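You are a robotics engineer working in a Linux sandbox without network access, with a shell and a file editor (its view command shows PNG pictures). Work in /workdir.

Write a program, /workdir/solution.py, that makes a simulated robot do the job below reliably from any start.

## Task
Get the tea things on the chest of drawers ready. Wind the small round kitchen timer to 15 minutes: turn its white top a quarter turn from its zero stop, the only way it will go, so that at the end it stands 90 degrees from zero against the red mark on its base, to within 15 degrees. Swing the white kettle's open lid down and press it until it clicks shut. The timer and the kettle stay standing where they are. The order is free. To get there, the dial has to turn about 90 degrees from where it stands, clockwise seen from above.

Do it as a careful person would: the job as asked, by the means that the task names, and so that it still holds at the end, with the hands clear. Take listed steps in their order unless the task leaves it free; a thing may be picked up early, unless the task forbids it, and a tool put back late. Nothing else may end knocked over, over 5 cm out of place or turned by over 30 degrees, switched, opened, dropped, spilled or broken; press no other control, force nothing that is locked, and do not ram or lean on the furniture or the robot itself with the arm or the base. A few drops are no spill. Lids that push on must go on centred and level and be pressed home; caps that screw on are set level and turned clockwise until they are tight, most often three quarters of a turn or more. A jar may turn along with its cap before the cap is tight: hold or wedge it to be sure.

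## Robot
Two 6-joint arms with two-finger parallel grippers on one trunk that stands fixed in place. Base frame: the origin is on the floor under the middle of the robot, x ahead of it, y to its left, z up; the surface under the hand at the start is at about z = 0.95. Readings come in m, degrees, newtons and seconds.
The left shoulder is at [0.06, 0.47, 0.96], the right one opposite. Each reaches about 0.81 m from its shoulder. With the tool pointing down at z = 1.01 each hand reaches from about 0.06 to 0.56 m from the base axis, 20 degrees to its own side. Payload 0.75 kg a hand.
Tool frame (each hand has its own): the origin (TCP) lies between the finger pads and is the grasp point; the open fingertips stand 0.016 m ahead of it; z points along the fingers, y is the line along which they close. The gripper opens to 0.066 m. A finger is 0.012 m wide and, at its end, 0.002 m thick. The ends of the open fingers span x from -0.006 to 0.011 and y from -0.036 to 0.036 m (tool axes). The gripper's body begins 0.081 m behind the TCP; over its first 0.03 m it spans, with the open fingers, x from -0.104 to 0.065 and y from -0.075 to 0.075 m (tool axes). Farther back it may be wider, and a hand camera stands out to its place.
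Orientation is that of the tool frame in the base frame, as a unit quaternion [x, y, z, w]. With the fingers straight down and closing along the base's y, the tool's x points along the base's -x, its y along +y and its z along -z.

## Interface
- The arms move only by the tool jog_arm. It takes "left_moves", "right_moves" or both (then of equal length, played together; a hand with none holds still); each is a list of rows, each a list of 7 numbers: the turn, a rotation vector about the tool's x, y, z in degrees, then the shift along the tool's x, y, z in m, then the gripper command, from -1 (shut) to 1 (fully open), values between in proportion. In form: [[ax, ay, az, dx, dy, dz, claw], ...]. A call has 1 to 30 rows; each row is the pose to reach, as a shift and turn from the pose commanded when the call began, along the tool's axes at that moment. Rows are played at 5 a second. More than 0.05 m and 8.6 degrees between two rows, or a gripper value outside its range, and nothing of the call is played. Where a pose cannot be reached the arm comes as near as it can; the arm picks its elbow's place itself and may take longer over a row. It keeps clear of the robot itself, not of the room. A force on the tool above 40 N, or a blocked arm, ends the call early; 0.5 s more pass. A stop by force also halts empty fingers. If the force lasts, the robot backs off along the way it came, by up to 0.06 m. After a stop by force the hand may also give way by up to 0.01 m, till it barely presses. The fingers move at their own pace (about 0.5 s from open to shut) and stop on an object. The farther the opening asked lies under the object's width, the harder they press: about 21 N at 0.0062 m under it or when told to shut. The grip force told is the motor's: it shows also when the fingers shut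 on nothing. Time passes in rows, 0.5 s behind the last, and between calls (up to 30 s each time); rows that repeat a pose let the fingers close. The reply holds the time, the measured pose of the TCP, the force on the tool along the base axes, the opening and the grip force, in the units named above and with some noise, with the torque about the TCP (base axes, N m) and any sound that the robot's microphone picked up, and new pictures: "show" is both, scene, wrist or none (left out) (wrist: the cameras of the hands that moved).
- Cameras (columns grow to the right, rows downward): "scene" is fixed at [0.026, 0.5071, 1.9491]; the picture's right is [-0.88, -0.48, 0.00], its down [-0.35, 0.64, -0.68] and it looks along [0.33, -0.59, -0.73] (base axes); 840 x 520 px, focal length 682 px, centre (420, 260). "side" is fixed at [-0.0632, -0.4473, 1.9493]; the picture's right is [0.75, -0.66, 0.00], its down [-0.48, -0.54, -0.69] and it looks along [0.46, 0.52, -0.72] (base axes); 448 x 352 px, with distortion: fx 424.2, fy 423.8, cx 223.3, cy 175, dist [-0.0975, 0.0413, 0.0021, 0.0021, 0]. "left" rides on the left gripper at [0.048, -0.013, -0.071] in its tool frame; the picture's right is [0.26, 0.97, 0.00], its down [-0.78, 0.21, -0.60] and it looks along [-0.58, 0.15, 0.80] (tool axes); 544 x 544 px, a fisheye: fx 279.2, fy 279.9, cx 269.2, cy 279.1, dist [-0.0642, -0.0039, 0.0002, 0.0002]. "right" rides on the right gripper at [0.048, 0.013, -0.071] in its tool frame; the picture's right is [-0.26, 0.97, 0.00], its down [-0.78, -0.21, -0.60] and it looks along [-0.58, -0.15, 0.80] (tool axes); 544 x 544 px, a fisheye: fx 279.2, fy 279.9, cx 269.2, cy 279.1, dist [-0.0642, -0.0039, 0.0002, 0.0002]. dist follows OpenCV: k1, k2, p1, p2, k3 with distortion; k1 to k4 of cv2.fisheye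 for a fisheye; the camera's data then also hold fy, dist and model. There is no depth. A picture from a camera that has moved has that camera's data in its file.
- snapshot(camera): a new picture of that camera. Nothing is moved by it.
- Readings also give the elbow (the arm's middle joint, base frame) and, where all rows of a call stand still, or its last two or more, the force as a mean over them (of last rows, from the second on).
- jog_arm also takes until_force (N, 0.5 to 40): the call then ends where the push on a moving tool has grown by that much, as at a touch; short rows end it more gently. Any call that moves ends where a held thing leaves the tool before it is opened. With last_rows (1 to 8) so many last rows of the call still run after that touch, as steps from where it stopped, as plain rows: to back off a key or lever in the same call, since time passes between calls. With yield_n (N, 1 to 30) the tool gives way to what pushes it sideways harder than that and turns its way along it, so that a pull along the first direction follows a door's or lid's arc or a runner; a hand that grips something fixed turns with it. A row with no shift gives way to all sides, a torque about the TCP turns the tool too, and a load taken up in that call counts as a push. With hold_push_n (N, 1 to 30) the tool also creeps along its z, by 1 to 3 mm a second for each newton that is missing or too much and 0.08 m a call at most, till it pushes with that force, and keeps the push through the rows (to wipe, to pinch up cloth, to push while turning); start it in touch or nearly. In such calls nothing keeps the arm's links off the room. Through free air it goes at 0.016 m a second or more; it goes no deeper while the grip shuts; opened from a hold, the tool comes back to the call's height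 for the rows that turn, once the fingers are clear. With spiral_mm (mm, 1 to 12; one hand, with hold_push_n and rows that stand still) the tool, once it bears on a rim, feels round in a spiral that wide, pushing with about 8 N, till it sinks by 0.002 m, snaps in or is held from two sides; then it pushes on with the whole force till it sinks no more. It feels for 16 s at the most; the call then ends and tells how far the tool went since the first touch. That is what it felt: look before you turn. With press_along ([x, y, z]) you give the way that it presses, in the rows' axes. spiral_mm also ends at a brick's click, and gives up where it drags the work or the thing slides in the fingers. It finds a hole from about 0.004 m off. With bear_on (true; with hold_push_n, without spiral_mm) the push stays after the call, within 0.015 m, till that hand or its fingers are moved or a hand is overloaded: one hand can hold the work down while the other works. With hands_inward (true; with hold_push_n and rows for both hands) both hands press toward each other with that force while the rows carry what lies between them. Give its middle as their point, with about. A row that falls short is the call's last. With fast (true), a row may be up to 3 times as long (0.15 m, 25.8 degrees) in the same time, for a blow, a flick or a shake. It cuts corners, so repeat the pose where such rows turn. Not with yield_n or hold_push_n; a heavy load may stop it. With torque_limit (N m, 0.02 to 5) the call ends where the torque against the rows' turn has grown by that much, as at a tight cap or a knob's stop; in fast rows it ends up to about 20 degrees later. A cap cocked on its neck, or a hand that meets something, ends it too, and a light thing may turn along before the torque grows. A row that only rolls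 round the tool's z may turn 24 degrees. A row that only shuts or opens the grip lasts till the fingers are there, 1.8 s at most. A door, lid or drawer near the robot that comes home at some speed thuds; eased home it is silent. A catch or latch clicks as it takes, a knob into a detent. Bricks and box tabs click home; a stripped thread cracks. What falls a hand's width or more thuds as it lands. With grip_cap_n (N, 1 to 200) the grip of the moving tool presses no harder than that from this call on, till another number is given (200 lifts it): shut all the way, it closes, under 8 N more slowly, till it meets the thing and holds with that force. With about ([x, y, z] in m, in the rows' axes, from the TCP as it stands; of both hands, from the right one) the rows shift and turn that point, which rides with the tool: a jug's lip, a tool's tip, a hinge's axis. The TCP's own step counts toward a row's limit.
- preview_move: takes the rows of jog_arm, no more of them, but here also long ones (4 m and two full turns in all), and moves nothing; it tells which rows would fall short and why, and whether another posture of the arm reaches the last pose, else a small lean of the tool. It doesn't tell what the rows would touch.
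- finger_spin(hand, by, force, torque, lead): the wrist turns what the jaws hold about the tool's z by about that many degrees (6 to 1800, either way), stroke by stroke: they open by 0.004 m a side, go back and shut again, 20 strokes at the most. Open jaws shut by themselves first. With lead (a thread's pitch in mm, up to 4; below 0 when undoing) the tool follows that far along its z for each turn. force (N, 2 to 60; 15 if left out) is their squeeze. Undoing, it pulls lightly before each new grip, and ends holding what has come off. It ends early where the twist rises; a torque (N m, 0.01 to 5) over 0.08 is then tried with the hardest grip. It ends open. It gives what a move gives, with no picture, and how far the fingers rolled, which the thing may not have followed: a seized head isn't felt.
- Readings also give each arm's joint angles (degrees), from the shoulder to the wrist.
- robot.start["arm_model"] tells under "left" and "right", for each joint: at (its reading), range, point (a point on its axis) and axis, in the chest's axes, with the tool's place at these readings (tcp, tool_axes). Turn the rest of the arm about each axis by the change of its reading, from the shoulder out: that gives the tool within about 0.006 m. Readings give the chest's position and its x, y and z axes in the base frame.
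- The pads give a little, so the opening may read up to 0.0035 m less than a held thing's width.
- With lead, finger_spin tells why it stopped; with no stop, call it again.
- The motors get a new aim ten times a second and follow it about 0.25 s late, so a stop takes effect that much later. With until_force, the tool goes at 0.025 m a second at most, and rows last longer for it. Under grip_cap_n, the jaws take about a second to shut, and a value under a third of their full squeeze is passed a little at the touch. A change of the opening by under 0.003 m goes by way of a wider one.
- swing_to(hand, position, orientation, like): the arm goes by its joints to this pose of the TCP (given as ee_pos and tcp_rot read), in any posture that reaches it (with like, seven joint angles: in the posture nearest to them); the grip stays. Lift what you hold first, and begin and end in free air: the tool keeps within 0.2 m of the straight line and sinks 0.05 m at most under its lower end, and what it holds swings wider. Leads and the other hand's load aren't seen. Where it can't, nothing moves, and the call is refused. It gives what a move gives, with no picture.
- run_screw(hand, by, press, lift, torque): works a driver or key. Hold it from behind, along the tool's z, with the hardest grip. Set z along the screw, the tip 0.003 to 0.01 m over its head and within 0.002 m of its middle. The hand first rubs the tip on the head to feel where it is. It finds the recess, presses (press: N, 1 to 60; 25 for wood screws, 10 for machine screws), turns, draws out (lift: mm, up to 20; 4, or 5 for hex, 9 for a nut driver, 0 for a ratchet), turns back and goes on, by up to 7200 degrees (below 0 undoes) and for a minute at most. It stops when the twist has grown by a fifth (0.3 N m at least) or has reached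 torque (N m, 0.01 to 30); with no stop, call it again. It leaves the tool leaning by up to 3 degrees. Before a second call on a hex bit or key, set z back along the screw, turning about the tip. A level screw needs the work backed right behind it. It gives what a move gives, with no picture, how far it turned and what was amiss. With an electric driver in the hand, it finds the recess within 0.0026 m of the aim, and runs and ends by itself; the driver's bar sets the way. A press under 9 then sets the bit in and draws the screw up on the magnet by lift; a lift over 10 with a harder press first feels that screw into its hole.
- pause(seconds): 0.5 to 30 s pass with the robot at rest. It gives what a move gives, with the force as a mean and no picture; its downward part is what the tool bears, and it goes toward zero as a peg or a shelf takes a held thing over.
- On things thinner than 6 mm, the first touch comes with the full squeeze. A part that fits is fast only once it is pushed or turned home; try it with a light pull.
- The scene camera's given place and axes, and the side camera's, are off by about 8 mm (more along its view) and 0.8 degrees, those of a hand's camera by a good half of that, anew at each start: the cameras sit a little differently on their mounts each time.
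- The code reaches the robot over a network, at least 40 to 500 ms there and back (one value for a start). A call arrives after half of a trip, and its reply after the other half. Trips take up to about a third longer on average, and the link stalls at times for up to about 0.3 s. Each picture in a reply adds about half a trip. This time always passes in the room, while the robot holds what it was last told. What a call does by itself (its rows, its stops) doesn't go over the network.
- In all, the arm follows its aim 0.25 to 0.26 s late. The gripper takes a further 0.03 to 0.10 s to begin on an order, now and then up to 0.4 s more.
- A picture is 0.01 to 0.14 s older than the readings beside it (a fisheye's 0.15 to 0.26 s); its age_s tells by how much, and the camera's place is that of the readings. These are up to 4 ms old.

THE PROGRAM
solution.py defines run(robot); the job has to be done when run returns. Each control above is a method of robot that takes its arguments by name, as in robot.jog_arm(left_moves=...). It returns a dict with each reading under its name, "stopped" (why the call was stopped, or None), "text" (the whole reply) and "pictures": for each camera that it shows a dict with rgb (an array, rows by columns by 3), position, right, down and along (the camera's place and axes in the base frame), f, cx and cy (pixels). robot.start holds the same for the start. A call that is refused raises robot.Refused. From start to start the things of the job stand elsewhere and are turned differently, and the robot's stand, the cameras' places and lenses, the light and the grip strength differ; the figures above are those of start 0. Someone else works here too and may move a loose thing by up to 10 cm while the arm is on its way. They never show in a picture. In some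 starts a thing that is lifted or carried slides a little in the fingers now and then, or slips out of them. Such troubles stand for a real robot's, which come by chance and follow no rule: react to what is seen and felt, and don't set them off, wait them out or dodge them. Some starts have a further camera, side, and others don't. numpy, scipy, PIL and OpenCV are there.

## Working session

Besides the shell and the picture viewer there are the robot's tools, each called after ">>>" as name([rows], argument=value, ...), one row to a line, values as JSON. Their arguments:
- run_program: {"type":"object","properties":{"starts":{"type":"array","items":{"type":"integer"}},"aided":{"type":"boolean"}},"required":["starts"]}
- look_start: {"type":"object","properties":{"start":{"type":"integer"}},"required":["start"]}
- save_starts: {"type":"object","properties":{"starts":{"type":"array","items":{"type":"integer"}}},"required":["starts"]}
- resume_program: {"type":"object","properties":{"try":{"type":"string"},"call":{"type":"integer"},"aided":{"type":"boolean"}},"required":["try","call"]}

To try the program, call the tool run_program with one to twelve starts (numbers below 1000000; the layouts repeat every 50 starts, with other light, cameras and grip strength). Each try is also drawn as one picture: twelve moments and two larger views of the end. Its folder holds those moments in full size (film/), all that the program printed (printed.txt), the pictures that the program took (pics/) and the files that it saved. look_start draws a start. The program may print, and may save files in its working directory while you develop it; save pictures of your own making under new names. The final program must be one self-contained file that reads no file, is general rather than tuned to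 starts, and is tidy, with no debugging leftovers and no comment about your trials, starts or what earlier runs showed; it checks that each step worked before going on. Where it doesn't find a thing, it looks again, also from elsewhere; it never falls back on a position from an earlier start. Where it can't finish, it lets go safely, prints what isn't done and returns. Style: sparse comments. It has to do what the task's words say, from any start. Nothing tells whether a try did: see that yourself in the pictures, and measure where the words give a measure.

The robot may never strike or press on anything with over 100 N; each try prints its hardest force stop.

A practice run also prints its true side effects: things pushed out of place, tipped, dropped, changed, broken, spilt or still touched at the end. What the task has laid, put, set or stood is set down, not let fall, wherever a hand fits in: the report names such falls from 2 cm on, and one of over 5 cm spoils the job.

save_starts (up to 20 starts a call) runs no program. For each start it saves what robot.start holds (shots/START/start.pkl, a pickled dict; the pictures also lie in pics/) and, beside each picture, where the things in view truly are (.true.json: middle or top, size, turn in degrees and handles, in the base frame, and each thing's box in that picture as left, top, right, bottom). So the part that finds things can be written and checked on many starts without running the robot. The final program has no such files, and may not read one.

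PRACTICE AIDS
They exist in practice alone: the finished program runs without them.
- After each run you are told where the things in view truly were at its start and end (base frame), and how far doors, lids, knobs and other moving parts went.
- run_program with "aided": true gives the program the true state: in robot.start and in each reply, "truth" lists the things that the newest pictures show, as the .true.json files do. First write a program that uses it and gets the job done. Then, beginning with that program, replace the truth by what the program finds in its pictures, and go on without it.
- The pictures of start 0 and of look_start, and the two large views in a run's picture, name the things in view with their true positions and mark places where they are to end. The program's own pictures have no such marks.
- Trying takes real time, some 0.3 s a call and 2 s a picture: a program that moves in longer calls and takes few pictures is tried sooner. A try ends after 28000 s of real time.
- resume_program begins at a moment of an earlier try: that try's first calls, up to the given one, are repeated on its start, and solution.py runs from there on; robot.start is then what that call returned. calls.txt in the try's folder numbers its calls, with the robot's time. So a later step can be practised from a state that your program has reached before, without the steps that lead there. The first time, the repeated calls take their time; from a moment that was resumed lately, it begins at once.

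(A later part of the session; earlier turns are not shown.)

View /workdir/runs/022_start45/film.png

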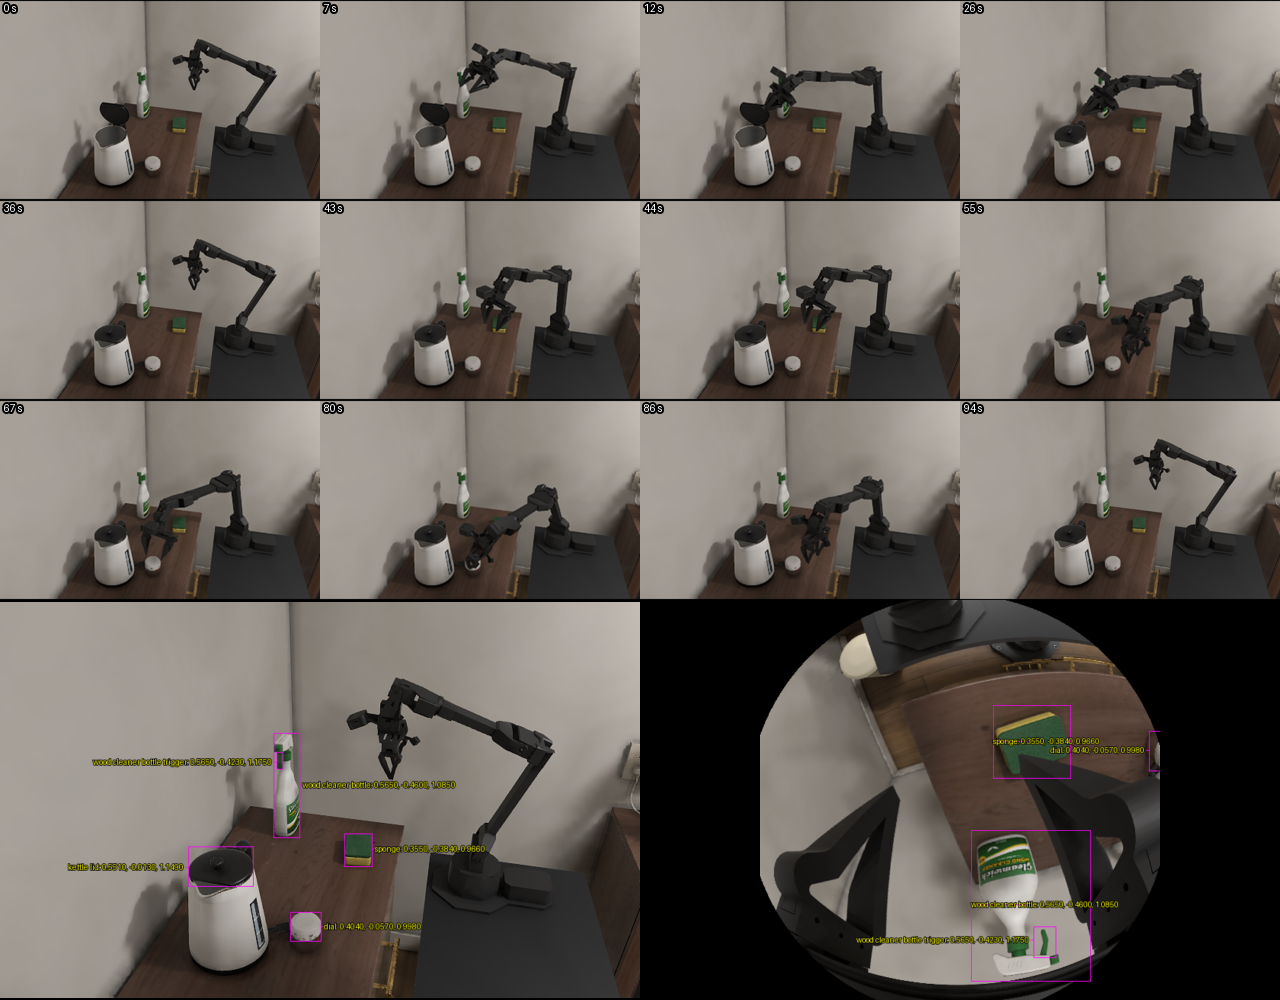

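View /workdir/runs/022_start48/film.png

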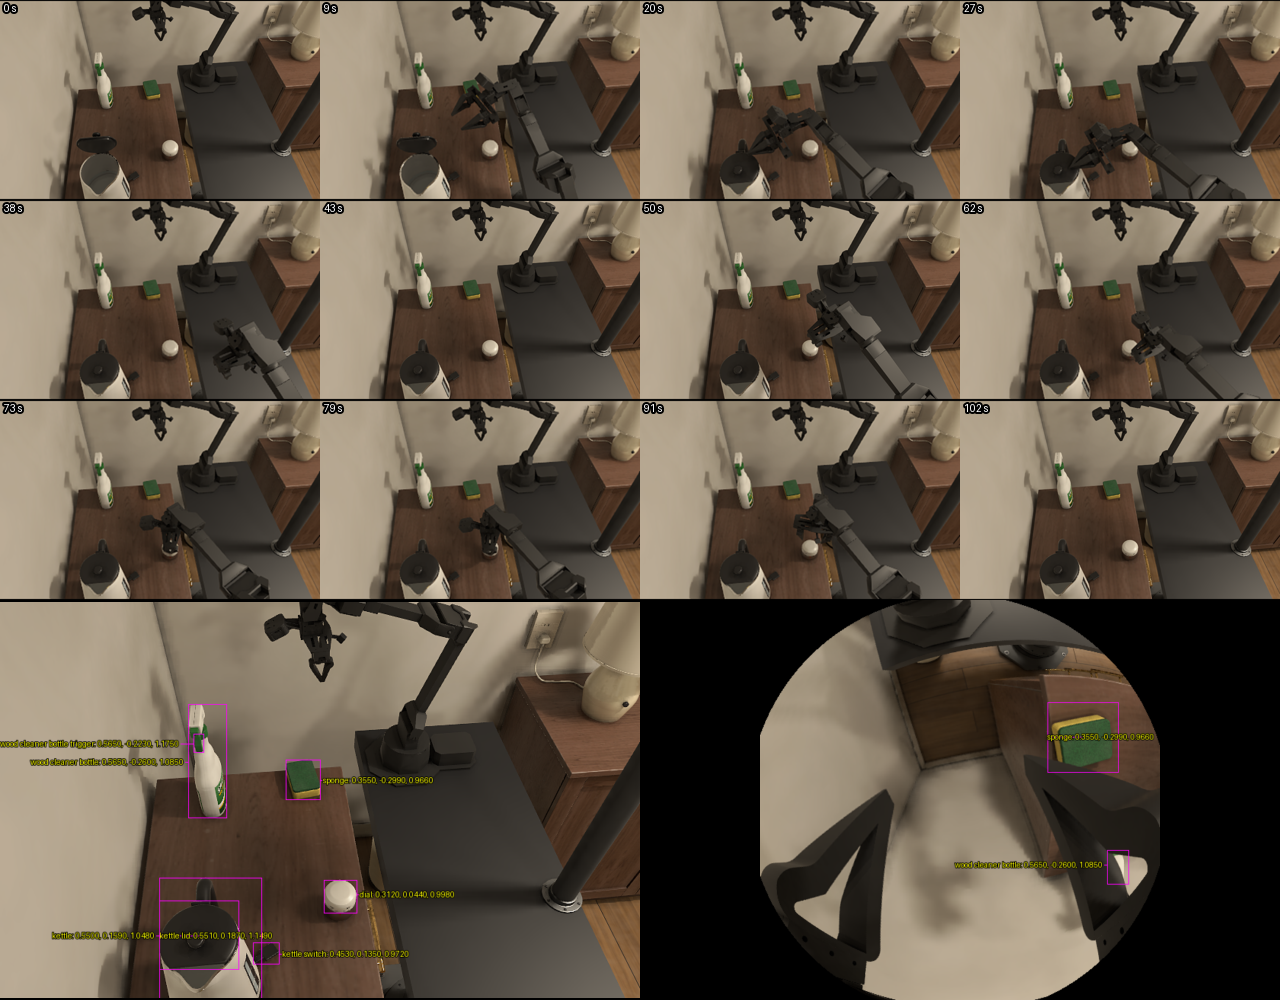

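```bash
cd /workdir/runs/022_start45; ls . pics film | tr '\n' ' '; python - <<'E'
import glob,cv2,numpy as np,json
f=sorted(x for x in glob.glob('pics/*.png') if 'right' in x or 'left' in x)[-6:]
print(f)
im=[cv2.imread(x) for x in f]
cv2.imwrite('/workdir/dev/m0.png',np.vstack([np.hstack(im[:3]),np.hstack(im[3:])]))
for t in json.load(open('/workdir/shots/0/pics/000_right.true.json'))['things']+json.load(open('/workdir/shots/0/pics/000_scene.true.json'))['things']:
    if 'switch' in t['name']:print(t)
E
```

```text
.: calls.txt film film.png pics printed.txt solution.py  film: 00_0s.png 01_7s.png 02_12s.png 03_26s.png 04_36s.png 05_43s.png 06_44s.png 07_55s.png 08_67s.png 09_80s.png 10_86s.png 11_94s.png  pics: 000_left.json 000_left.png 000_right.json 000_right.png 000_scene.json 000_scene.png 000_side.json 000_side.png 001_scene.json 001_scene.png 006_right.json 006_right.png 008_right.json 008_right.png 025_scene.json 025_scene.png 026_scene.json 026_scene.png 031_scene.json 031_scene.png 032_right.json 032_right.png 034_right.json 034_right.png 036_right.json 036_right.png 041_right.json 041_right.png 046_right.json 046_right.png 052_right.json 052_right.png 055_right.json 055_right.png 058_right.json 058_right.png 071_right.json 071_right.png ['pics/041_right.png', 'pics/046_right.png', 'pics/052_right.png', 'pics/055_right.png', 'pics/058_right.png', 'pics/071_right.png']
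{'name': 'kettle switch', 'centre': [0.453, -0.115, 0.972], 'handles': [[0.449, -0.118, 0.976]], 'moves': 'turns', 'axis': [0.5, -0.87, 0.0], 'pivot': [0.487, -0.096, 0.972], 'now': 0.0, 'shut_open': [0.0, 14.0]}
{'name': 'kettle switch', 'centre': [0.453, -0.115, 0.972], 'handles': [[0.449, -0.118, 0.976]], 'moves': 'turns', 'axis': [0.5, -0.87, 0.0], 'pivot': [0.487, -0.096, 0.972], 'now': 0.0, 'shut_open': [0.0, 14.0], 'box': [362, 320, 389, 333]}
```

View /workdir/dev/m0.png

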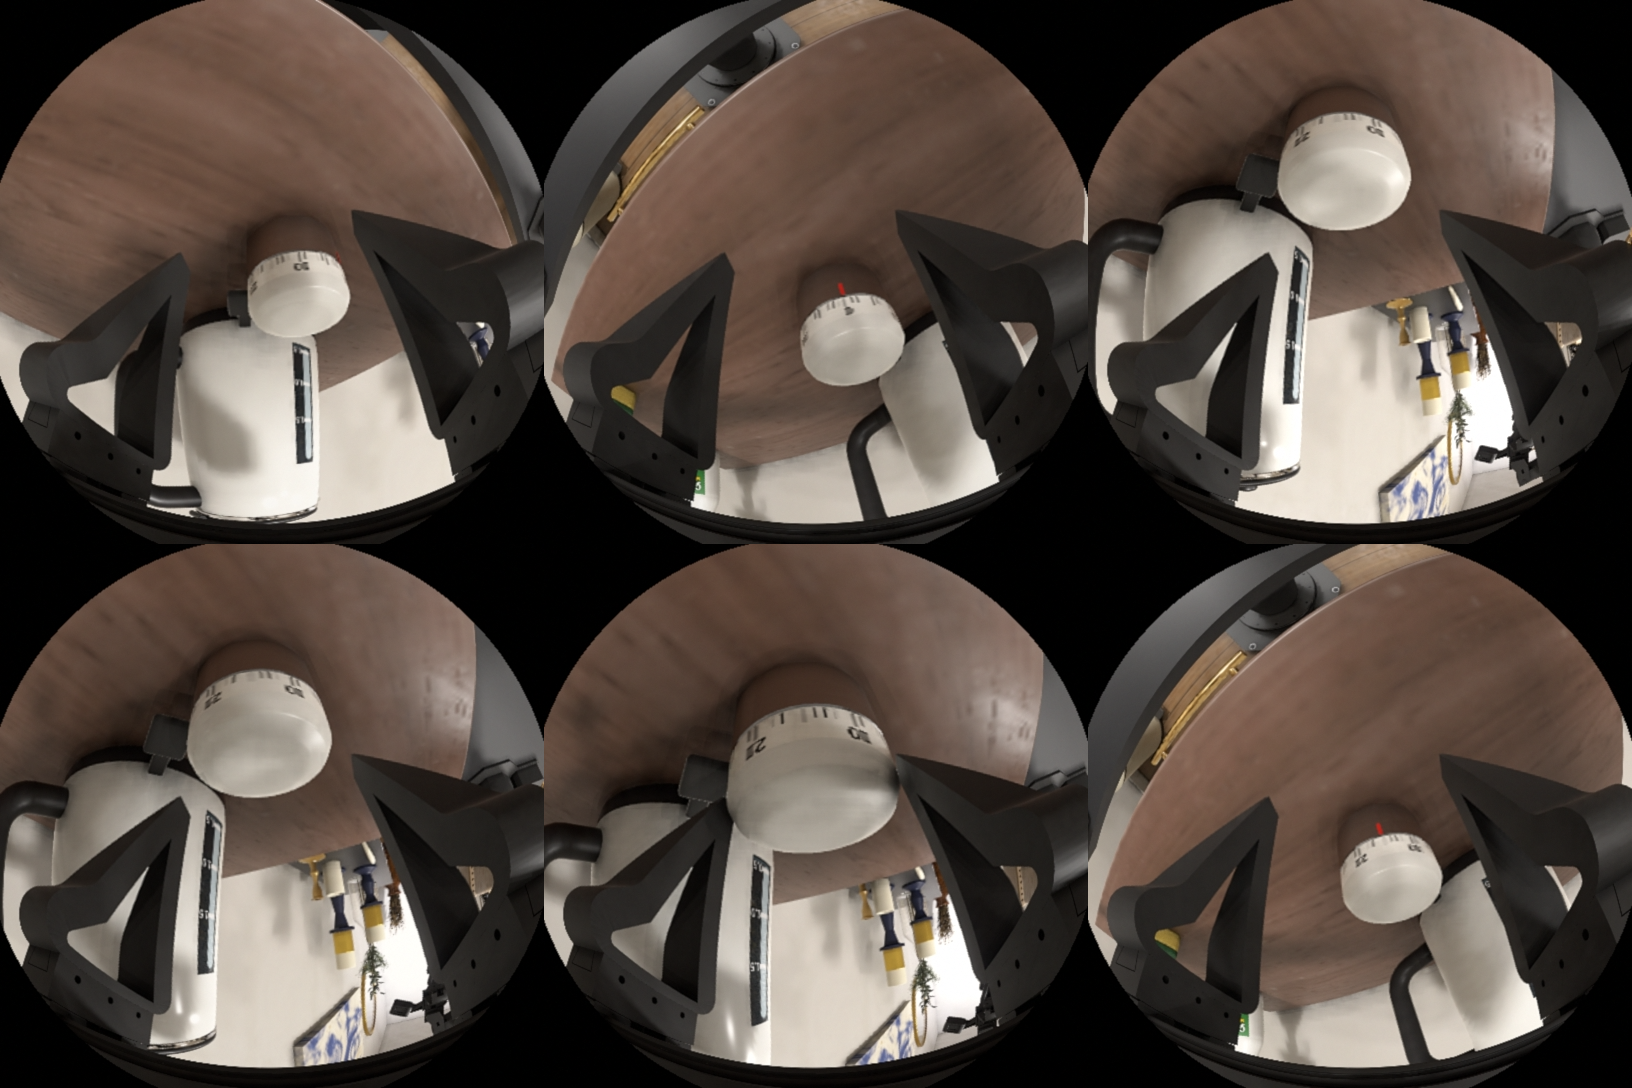

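>>> run_program(starts=[98,148,198,248,298,95,145,195,91,99])

```text
start 98: the program ran to its end; ended at 114 s after 64 calls; force stops 0; side effects: none; picture: runs/023_start98/film.png
truly, at the start (base frame, m): dial middle [0.311, 0.045, 0.998], turned to 0.0 degrees (shut 0.0, open 355.0); kettle lid middle [0.551, 0.137, 1.206], turned to 81.8 degrees (shut 0.0, open 82.0); sponge middle [0.355, -0.299, 0.966]; wood cleaner bottle middle [0.565, -0.26, 1.085], turned -90.0 degrees; wood cleaner bottle trigger middle [0.565, -0.223, 1.175], turned to -0.0 degrees (shut 0.0, open 20.0); kettle switch middle [0.453, 0.135, 0.972], turned to 0.0 degrees (shut 0.0, open 14.0); kettle middle [0.55, 0.159, 1.048], turned -90.0 degrees
truly, at the end (base frame, m): dial middle [0.311, 0.045, 0.998], turned to 90.5 degrees (shut 0.0, open 355.0); kettle lid middle [0.551, 0.187, 1.149], turned to -0.0 degrees (shut 0.0, open 82.0); sponge middle [0.355, -0.299, 0.966]; wood cleaner bottle middle [0.565, -0.26, 1.085], turned -90.0 degrees; wood cleaner bottle trigger middle [0.565, -0.223, 1.175], turned to -0.0 degrees (shut 0.0, open 20.0); kettle switch middle [0.453, 0.135, 0.972], turned to 0.0 degrees (shut 0.0, open 14.0); kettle middle [0.55, 0.159, 1.048], turned -90.0 degrees
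truly, parts that move: dial turns from 0 (shut) to 355 (open) degrees: 0 at the start, 0 to 92.1 on the way, 90.5 at the end; kettle lid turns from 0 (shut) to 82 (open) degrees: 81.8 at the start, -0 to 81.8 on the way, -0 at the end; wood cleaner bottle trigger turns from 0 (shut) to 20 (open) degrees: -0 at the start, -0 to -0 on the way, -0 at the end; kettle switch turns from 0 (shut) to 14 (open) degrees: 0 at the start, 0 to 0 on the way, 0 at the end; top chest drawer slides from 0 (shut) to 343 (open) mm: 0 at the start, 0 to 0 on the way, 0 at the end; second chest drawer slides from 0 (shut) to 343 (open) mm: 0 at the start, 0 to 0 on the way, 0 at the end
Kettle lid: shut with a click
Timer: wound to 91 degrees

start 148: the program ran to its end; ended at 102 s after 59 calls; force stops 0; side effects: none; picture: runs/023_start148/film.png
truly, at the start (base frame, m): dial middle [0.311, 0.045, 0.998], turned to 0.0 degrees (shut 0.0, open 355.0); kettle lid middle [0.551, 0.137, 1.206], turned to 81.8 degrees (shut 0.0, open 82.0); sponge middle [0.355, -0.299, 0.966]; wood cleaner bottle middle [0.565, -0.26, 1.085], turned -90.0 degrees; wood cleaner bottle trigger middle [0.565, -0.223, 1.175], turned to -0.0 degrees (shut 0.0, open 20.0); kettle switch middle [0.453, 0.135, 0.972], turned to 0.0 degrees (shut 0.0, open 14.0); kettle middle [0.55, 0.159, 1.048], turned -90.0 degrees
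truly, at the end (base frame, m): dial middle [0.311, 0.045, 0.998], turned to 90.9 degrees (shut 0.0, open 355.0); kettle lid middle [0.551, 0.187, 1.149], turned to -0.0 degrees (shut 0.0, open 82.0); sponge middle [0.355, -0.299, 0.966]; wood cleaner bottle middle [0.565, -0.26, 1.085], turned -90.0 degrees; wood cleaner bottle trigger middle [0.565, -0.223, 1.175], turned to -0.0 degrees (shut 0.0, open 20.0); kettle switch middle [0.453, 0.135, 0.972], turned to 0.0 degrees (shut 0.0, open 14.0); kettle middle [0.55, 0.159, 1.048], turned -90.0 degrees
truly, parts that move: dial turns from 0 (shut) to 355 (open) degrees: 0 at the start, 0 to 92.7 on the way, 90.9 at the end; kettle lid turns from 0 (shut) to 82 (open) degrees: 81.8 at the start, -0 to 81.8 on the way, -0 at the end; wood cleaner bottle trigger turns from 0 (shut) to 20 (open) degrees: -0 at the start, -0 to -0 on the way, -0 at the end; kettle switch turns from 0 (shut) to 14 (open) degrees: 0 at the start, 0 to 0 on the way, 0 at the end; top chest drawer slides from 0 (shut) to 343 (open) mm: 0 at the start, 0 to 0 on the way, 0 at the end; second chest drawer slides from 0 (shut) to 343 (open) mm: 0 at the start, 0 to 0 on the way, 0 at the end
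Kettle lid: shut with a click
Timer: wound to 91 degrees

start 198: the program ran to its end; ended at 102 s after 63 calls; force stops 0; side effects: none; picture: runs/023_start198/film.png
truly, at the start (base frame, m): dial middle [0.311, 0.045, 0.998], turned to 0.0 degrees (shut 0.0, open 355.0); kettle lid middle [0.551, 0.137, 1.206], turned to 81.8 degrees (shut 0.0, open 82.0); sponge middle [0.355, -0.299, 0.966]; wood cleaner bottle middle [0.565, -0.26, 1.085], turned -90.0 degrees; wood cleaner bottle trigger middle [0.565, -0.223, 1.175], turned to -0.0 degrees (shut 0.0, open 20.0); kettle switch middle [0.453, 0.135, 0.972], turned to 0.0 degrees (shut 0.0, open 14.0); kettle middle [0.55, 0.159, 1.048], turned -90.0 degrees
truly, at the end (base frame, m): dial middle [0.311, 0.045, 0.998], turned to 89.5 degrees (shut 0.0, open 355.0); kettle lid middle [0.551, 0.187, 1.149], turned to -0.0 degrees (shut 0.0, open 82.0); sponge middle [0.355, -0.299, 0.966]; wood cleaner bottle middle [0.565, -0.26, 1.085], turned -90.0 degrees; wood cleaner bottle trigger middle [0.565, -0.223, 1.175], turned to -0.0 degrees (shut 0.0, open 20.0); kettle switch middle [0.453, 0.135, 0.972], turned to 0.0 degrees (shut 0.0, open 14.0); kettle middle [0.55, 0.159, 1.048], turned -90.0 degrees
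truly, parts that move: dial turns from 0 (shut) to 355 (open) degrees: 0 at the start, 0 to 91.1 on the way, 89.5 at the end; kettle lid turns from 0 (shut) to 82 (open) degrees: 81.8 at the start, -0 to 81.8 on the way, -0 at the end; wood cleaner bottle trigger turns from 0 (shut) to 20 (open) degrees: -0 at the start, -0 to -0 on the way, -0 at the end; kettle switch turns from 0 (shut) to 14 (open) degrees: 0 at the start, 0 to 0 on the way, 0 at the end; top chest drawer slides from 0 (shut) to 343 (open) mm: 0 at the start, 0 to 0 on the way, 0 at the end; second chest drawer slides from 0 (shut) to 343 (open) mm: 0 at the start, 0 to 0 on the way, 0 at the end
Kettle lid: shut with a click
Timer: wound to 90 degrees

start 248: the program ran to its end; ended at 121 s after 71 calls; force stops 0; side effects: none; picture: runs/023_start248/film.png
truly, at the start (base frame, m): dial middle [0.311, 0.045, 0.998], turned to 0.0 degrees (shut 0.0, open 355.0); kettle lid middle [0.551, 0.137, 1.206], turned to 81.8 degrees (shut 0.0, open 82.0); sponge middle [0.355, -0.299, 0.966]; wood cleaner bottle middle [0.565, -0.26, 1.085], turned -90.0 degrees; wood cleaner bottle trigger middle [0.565, -0.223, 1.175], turned to -0.0 degrees (shut 0.0, open 20.0); kettle switch middle [0.453, 0.135, 0.972], turned to 0.0 degrees (shut 0.0, open 14.0); kettle middle [0.55, 0.159, 1.048], turned -90.0 degrees
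truly, at the end (base frame, m): dial middle [0.31, 0.047, 0.998], turned to 89.5 degrees (shut 0.0, open 355.0); kettle lid middle [0.551, 0.187, 1.149], turned to -0.0 degrees (shut 0.0, open 82.0); sponge middle [0.355, -0.299, 0.966]; wood cleaner bottle middle [0.565, -0.26, 1.085], turned -90.0 degrees; wood cleaner bottle trigger middle [0.565, -0.223, 1.175], turned to -0.0 degrees (shut 0.0, open 20.0); kettle switch middle [0.453, 0.135, 0.972], turned to 0.0 degrees (shut 0.0, open 14.0); kettle middle [0.55, 0.159, 1.048], turned -90.0 degrees
truly, parts that move: dial turns from 0 (shut) to 355 (open) degrees: 0 at the start, 0 to 91.6 on the way, 89.5 at the end; kettle lid turns from 0 (shut) to 82 (open) degrees: 81.8 at the start, -0 to 81.8 on the way, -0 at the end; wood cleaner bottle trigger turns from 0 (shut) to 20 (open) degrees: -0 at the start, -0 to -0 on the way, -0 at the end; kettle switch turns from 0 (shut) to 14 (open) degrees: 0 at the start, 0 to 0 on the way, 0 at the end; top chest drawer slides from 0 (shut) to 343 (open) mm: 0 at the start, 0 to 0 on the way, 0 at the end; second chest drawer slides from 0 (shut) to 343 (open) mm: 0 at the start, 0 to 0 on the way, 0 at the end
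Kettle lid: shut with a click
Timer: wound to 91 degrees

start 298: the program ran to its end; ended at 103 s after 61 calls; force stops 0; side effects: none; picture: runs/023_start298/film.png
truly, at the start (base frame, m): dial middle [0.311, 0.045, 0.998], turned to 0.0 degrees (shut 0.0, open 355.0); kettle lid middle [0.551, 0.137, 1.206], turned to 81.8 degrees (shut 0.0, open 82.0); sponge middle [0.355, -0.299, 0.966]; wood cleaner bottle middle [0.565, -0.26, 1.085], turned -90.0 degrees; wood cleaner bottle trigger middle [0.565, -0.223, 1.175], turned to -0.0 degrees (shut 0.0, open 20.0); kettle switch middle [0.453, 0.135, 0.972], turned to 0.0 degrees (shut 0.0, open 14.0); kettle middle [0.55, 0.159, 1.048], turned -90.0 degrees
truly, at the end (base frame, m): dial middle [0.311, 0.045, 0.998], turned to 89.9 degrees (shut 0.0, open 355.0); kettle lid middle [0.551, 0.187, 1.149], turned to -0.0 degrees (shut 0.0, open 82.0); sponge middle [0.355, -0.299, 0.966]; wood cleaner bottle middle [0.565, -0.26, 1.085], turned -90.0 degrees; wood cleaner bottle trigger middle [0.565, -0.223, 1.175], turned to -0.0 degrees (shut 0.0, open 20.0); kettle switch middle [0.453, 0.135, 0.972], turned to 0.0 degrees (shut 0.0, open 14.0); kettle middle [0.55, 0.159, 1.048], turned -90.0 degrees
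truly, parts that move: dial turns from 0 (shut) to 355 (open) degrees: 0 at the start, 0 to 91.6 on the way, 89.9 at the end; kettle lid turns from 0 (shut) to 82 (open) degrees: 81.8 at the start, -0 to 81.8 on the way, -0 at the end; wood cleaner bottle trigger turns from 0 (shut) to 20 (open) degrees: -0 at the start, -0 to -0 on the way, -0 at the end; kettle switch turns from 0 (shut) to 14 (open) degrees: 0 at the start, 0 to 0 on the way, 0 at the end; top chest drawer slides from 0 (shut) to 343 (open) mm: 0 at the start, 0 to 0 on the way, 0 at the end; second chest drawer slides from 0 (shut) to 343 (open) mm: 0 at the start, 0 to 0 on the way, 0 at the end
Kettle lid: shut with a click
Timer: wound to 90 degrees

start 95: the program ran to its end; ended at 107 s after 67 calls; force stops 0; side effects: none; picture: runs/023_start95/film.png
truly, at the start (base frame, m): dial middle [0.404, -0.056, 0.998], turned to 0.0 degrees (shut 0.0, open 355.0); kettle lid middle [0.551, -0.063, 1.206], turned to 81.8 degrees (shut 0.0, open 82.0); sponge middle [0.355, -0.384, 0.966]; wood cleaner bottle trigger middle [0.565, -0.423, 1.175], turned to -0.0 degrees (shut 0.0, open 20.0); wood cleaner bottle middle [0.565, -0.46, 1.085], turned -90.0 degrees
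truly, at the end (base frame, m): dial middle [0.403, -0.057, 0.998], turned to 91.2 degrees (shut 0.0, open 355.0); kettle lid middle [0.551, -0.013, 1.149], turned to -0.0 degrees (shut 0.0, open 82.0); sponge middle [0.355, -0.384, 0.966]; wood cleaner bottle trigger middle [0.565, -0.423, 1.175], turned to -0.0 degrees (shut 0.0, open 20.0); wood cleaner bottle middle [0.565, -0.46, 1.085], turned -90.0 degrees
truly, parts that move: dial turns from 0 (shut) to 355 (open) degrees: 0 at the start, 0 to 92.8 on the way, 91.2 at the end; kettle lid turns from 0 (shut) to 82 (open) degrees: 81.8 at the start, -0 to 81.8 on the way, -0 at the end; wood cleaner bottle trigger turns from 0 (shut) to 20 (open) degrees: -0 at the start, -0 to -0 on the way, -0 at the end; kettle switch turns from 0 (shut) to 14 (open) degrees: 0 at the start, 0 to 0 on the way, -0 at the end; top chest drawer slides from 0 (shut) to 343 (open) mm: 0 at the start, 0 to 0 on the way, 0 at the end; second chest drawer slides from 0 (shut) to 343 (open) mm: 0 at the start, 0 to 0 on the way, 0 at the end
Kettle lid: shut with a click
Timer: wound to 92 degrees

start 145: the program ran to its end; ended at 140 s after 71 calls; force stops 0; side effects: none; picture: runs/023_start145/film.png
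truly, at the start (base frame, m): dial middle [0.404, -0.056, 0.998], turned to 0.0 degrees (shut 0.0, open 355.0); kettle lid middle [0.551, -0.063, 1.206], turned to 81.8 degrees (shut 0.0, open 82.0); sponge middle [0.355, -0.384, 0.966]; wood cleaner bottle trigger middle [0.565, -0.423, 1.175], turned to -0.0 degrees (shut 0.0, open 20.0); wood cleaner bottle middle [0.565, -0.46, 1.085], turned -90.0 degrees
truly, at the end (base frame, m): dial middle [0.403, -0.059, 0.998], turned to 96.7 degrees (shut 0.0, open 355.0); kettle lid middle [0.551, -0.013, 1.149], turned to -0.0 degrees (shut 0.0, open 82.0); sponge middle [0.355, -0.384, 0.966]; wood cleaner bottle trigger middle [0.565, -0.423, 1.175], turned to -0.0 degrees (shut 0.0, open 20.0); wood cleaner bottle middle [0.565, -0.46, 1.085], turned -90.0 degrees
truly, parts that move: dial turns from 0 (shut) to 355 (open) degrees: 0 at the start, 0 to 98.6 on the way, 96.7 at the end; kettle lid turns from 0 (shut) to 82 (open) degrees: 81.8 at the start, -0 to 81.8 on the way, -0 at the end; wood cleaner bottle trigger turns from 0 (shut) to 20 (open) degrees: -0 at the start, -0 to -0 on the way, -0 at the end; kettle switch turns from 0 (shut) to 14 (open) degrees: 0 at the start, 0 to 0 on the way, -0 at the end; top chest drawer slides from 0 (shut) to 343 (open) mm: 0 at the start, 0 to 0 on the way, 0 at the end; second chest drawer slides from 0 (shut) to 343 (open) mm: 0 at the start, 0 to 0 on the way, 0 at the end
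Kettle lid: shut with a click
Timer: wound to 97 degrees

start 195: the program ran to its end; ended at 110 s after 67 calls; force stops 0; side effects: none; picture: runs/023_start195/film.png
truly, at the start (base frame, m): dial middle [0.404, -0.056, 0.998], turned to 0.0 degrees (shut 0.0, open 355.0); kettle lid middle [0.551, -0.063, 1.206], turned to 81.8 degrees (shut 0.0, open 82.0); sponge middle [0.355, -0.384, 0.966]; wood cleaner bottle trigger middle [0.565, -0.423, 1.175], turned to -0.0 degrees (shut 0.0, open 20.0); wood cleaner bottle middle [0.565, -0.46, 1.085], turned -90.0 degrees
truly, at the end (base frame, m): dial middle [0.403, -0.058, 0.998], turned to 94.1 degrees (shut 0.0, open 355.0); kettle lid middle [0.551, -0.013, 1.149], turned to -0.0 degrees (shut 0.0, open 82.0); sponge middle [0.355, -0.384, 0.966]; wood cleaner bottle trigger middle [0.565, -0.423, 1.175], turned to -0.0 degrees (shut 0.0, open 20.0); wood cleaner bottle middle [0.565, -0.46, 1.085], turned -90.0 degrees
truly, parts that move: dial turns from 0 (shut) to 355 (open) degrees: 0 at the start, 0 to 95.8 on the way, 94.1 at the end; kettle lid turns from 0 (shut) to 82 (open) degrees: 81.8 at the start, -0 to 81.8 on the way, -0 at the end; wood cleaner bottle trigger turns from 0 (shut) to 20 (open) degrees: -0 at the start, -0 to -0 on the way, -0 at the end; kettle switch turns from 0 (shut) to 14 (open) degrees: 0 at the start, 0 to 0 on the way, 0 at the end; top chest drawer slides from 0 (shut) to 343 (open) mm: 0 at the start, 0 to 0 on the way, 0 at the end; second chest drawer slides from 0 (shut) to 343 (open) mm: 0 at the start, 0 to 0 on the way, 0 at the end
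Kettle lid: shut with a click
Timer: wound to 94 degrees

start 91: the program ran to its end; ended at 112 s after 67 calls; force stops 0; side effects: none; picture: runs/023_start91/film.png
truly, at the start (base frame, m): dial middle [0.463, 0.126, 0.998], turned to 0.0 degrees (shut 0.0, open 355.0); kettle lid middle [0.551, -0.063, 1.206], turned to 81.8 degrees (shut 0.0, open 82.0); sponge middle [0.355, -0.389, 0.966]; wood cleaner bottle trigger middle [0.565, -0.423, 1.175], turned to -0.0 degrees (shut 0.0, open 20.0); wood cleaner bottle middle [0.565, -0.46, 1.085], turned -90.0 degrees; kitchen timer middle [0.463, 0.126, 0.967], turned -3.0 degrees
truly, at the end (base frame, m): dial middle [0.462, 0.127, 0.998], turned to 91.5 degrees (shut 0.0, open 355.0); kettle lid middle [0.551, -0.013, 1.149], turned to -0.0 degrees (shut 0.0, open 82.0); sponge middle [0.355, -0.389, 0.966]; wood cleaner bottle trigger middle [0.565, -0.423, 1.175], turned to -0.0 degrees (shut 0.0, open 20.0); wood cleaner bottle middle [0.565, -0.46, 1.085], turned -90.0 degrees; kitchen timer middle [0.462, 0.127, 0.967], turned -2.0 degrees
truly, parts that move: dial turns from 0 (shut) to 355 (open) degrees: 0 at the start, 0 to 93.5 on the way, 91.5 at the end; kettle lid turns from 0 (shut) to 82 (open) degrees: 81.8 at the start, -0 to 81.8 on the way, -0 at the end; wood cleaner bottle trigger turns from 0 (shut) to 20 (open) degrees: -0 at the start, -0 to -0 on the way, -0 at the end; kettle switch turns from 0 (shut) to 14 (open) degrees: 0 at the start, 0 to 0 on the way, 0 at the end; top chest drawer slides from 0 (shut) to 343 (open) mm: 0 at the start, 0 to 0 on the way, 0 at the end
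Kettle lid: shut with a click
Timer: wound to 93 degrees

start 99: the program ran to its end; ended at 115 s after 72 calls; force stops 0; side effects: none; picture: runs/023_start99/film.png
truly, at the start (base frame, m): dial middle [0.409, 0.05, 0.998], turned to 0.0 degrees (shut 0.0, open 355.0); kettle lid middle [0.551, -0.063, 1.206], turned to 81.8 degrees (shut 0.0, open 82.0); sponge middle [0.311, -0.45, 0.966]; wood cleaner bottle trigger middle [0.565, -0.423, 1.175], turned to -0.0 degrees (shut 0.0, open 20.0); wood cleaner bottle middle [0.565, -0.46, 1.085], turned -90.0 degrees
truly, at the end (base frame, m): dial middle [0.408, 0.049, 0.998], turned to 93.6 degrees (shut 0.0, open 355.0); kettle lid middle [0.551, -0.013, 1.149], turned to -0.0 degrees (shut 0.0, open 82.0); sponge middle [0.311, -0.45, 0.966]; wood cleaner bottle trigger middle [0.565, -0.423, 1.175], turned to -0.0 degrees (shut 0.0, open 20.0); wood cleaner bottle middle [0.565, -0.46, 1.085], turned -90.0 degrees
truly, parts that move: dial turns from 0 (shut) to 355 (open) degrees: 0 at the start, 0 to 95.2 on the way, 93.6 at the end; kettle lid turns from 0 (shut) to 82 (open) degrees: 81.8 at the start, -0 to 81.8 on the way, -0 at the end; wood cleaner bottle trigger turns from 0 (shut) to 20 (open) degrees: -0 at the start, -0 to -0 on the way, -0 at the end; kettle switch turns from 0 (shut) to 14 (open) degrees: 0 at the start, 0 to 0 on the way, 0 at the end; top chest drawer slides from 0 (shut) to 343 (open) mm: 0 at the start, 0 to 0 on the way, 0 at the end; second chest drawer slides from 0 (shut) to 343 (open) mm: 0 at the start, 0 to 0 on the way, 0 at the end
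Kettle lid: shut with a click
Timer: wound to 93 degrees
```

```bash
cd /workdir; cmp solution.py dev/main.py && cmp solution.py runs/022_start40/solution.py && cmp solution.py runs/023_start99/solution.py && echo same; tail -52 solution.py
```

```text
same
        finally:
            hand.grip(1.0)
            hand.lift(0.07)

    def wind_timer(self):
        if not self.survey()[1]:
            raise Setback("the timer was not found")
        self.face_timer(self.plan_grip(DIAL_GOAL - self.wound, self.hands)[0])
        reading = self.wound
        for strokes_left in range(6, -1, -1):
            began = self.hand.reply["clock"]
            reading = self.read_dial(1 if reading is None else 6)
            run_back = min(DIAL_SPEED * (self.hand.reply["clock"] - began), self.wound)
            self.wound = self.wound - run_back if reading is None else reading
            if abs(self.wound - DIAL_GOAL) <= DIAL_TOLERANCE:
                break
            if not strokes_left:
                raise Setback(f"the dial stands at {self.wound:.0f} degrees")
            self.turn_dial(DIAL_GOAL - self.wound)
        if reading is None:
            return f"turned by about {self.wound:.0f} degrees, but NOT CHECKED: the red mark could not be read"
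        return f"wound to {reading:.0f} degrees"

    def attempt(self, step):
        """Try a step a few times, the later ones from other views; gives how it went."""
        for first_view in (0, 0, 0, 1, 2):
            self.first_view = first_view
            try:
                self.park()
                outcome = step()
                self.park()
                return outcome
            except (Setback, self.robot.Refused) as setback:
                outcome = f"NOT DONE: {setback}"
        try:
            self.park()
        except (Setback, self.robot.Refused):
            outcome += "; the hand could not be drawn back"
        return outcome


def best_plan(plans, what):
    merit, *plan = max(plans, key=lambda plan: plan[0])
    if merit == -np.inf:
        raise Setback(f"{what} is out of reach")
    return plan


def run(robot):
    job = Job(robot)
    print("Kettle lid:", job.attempt(job.shut_lid))
    print("Timer:", job.attempt(job.wind_timer))
```

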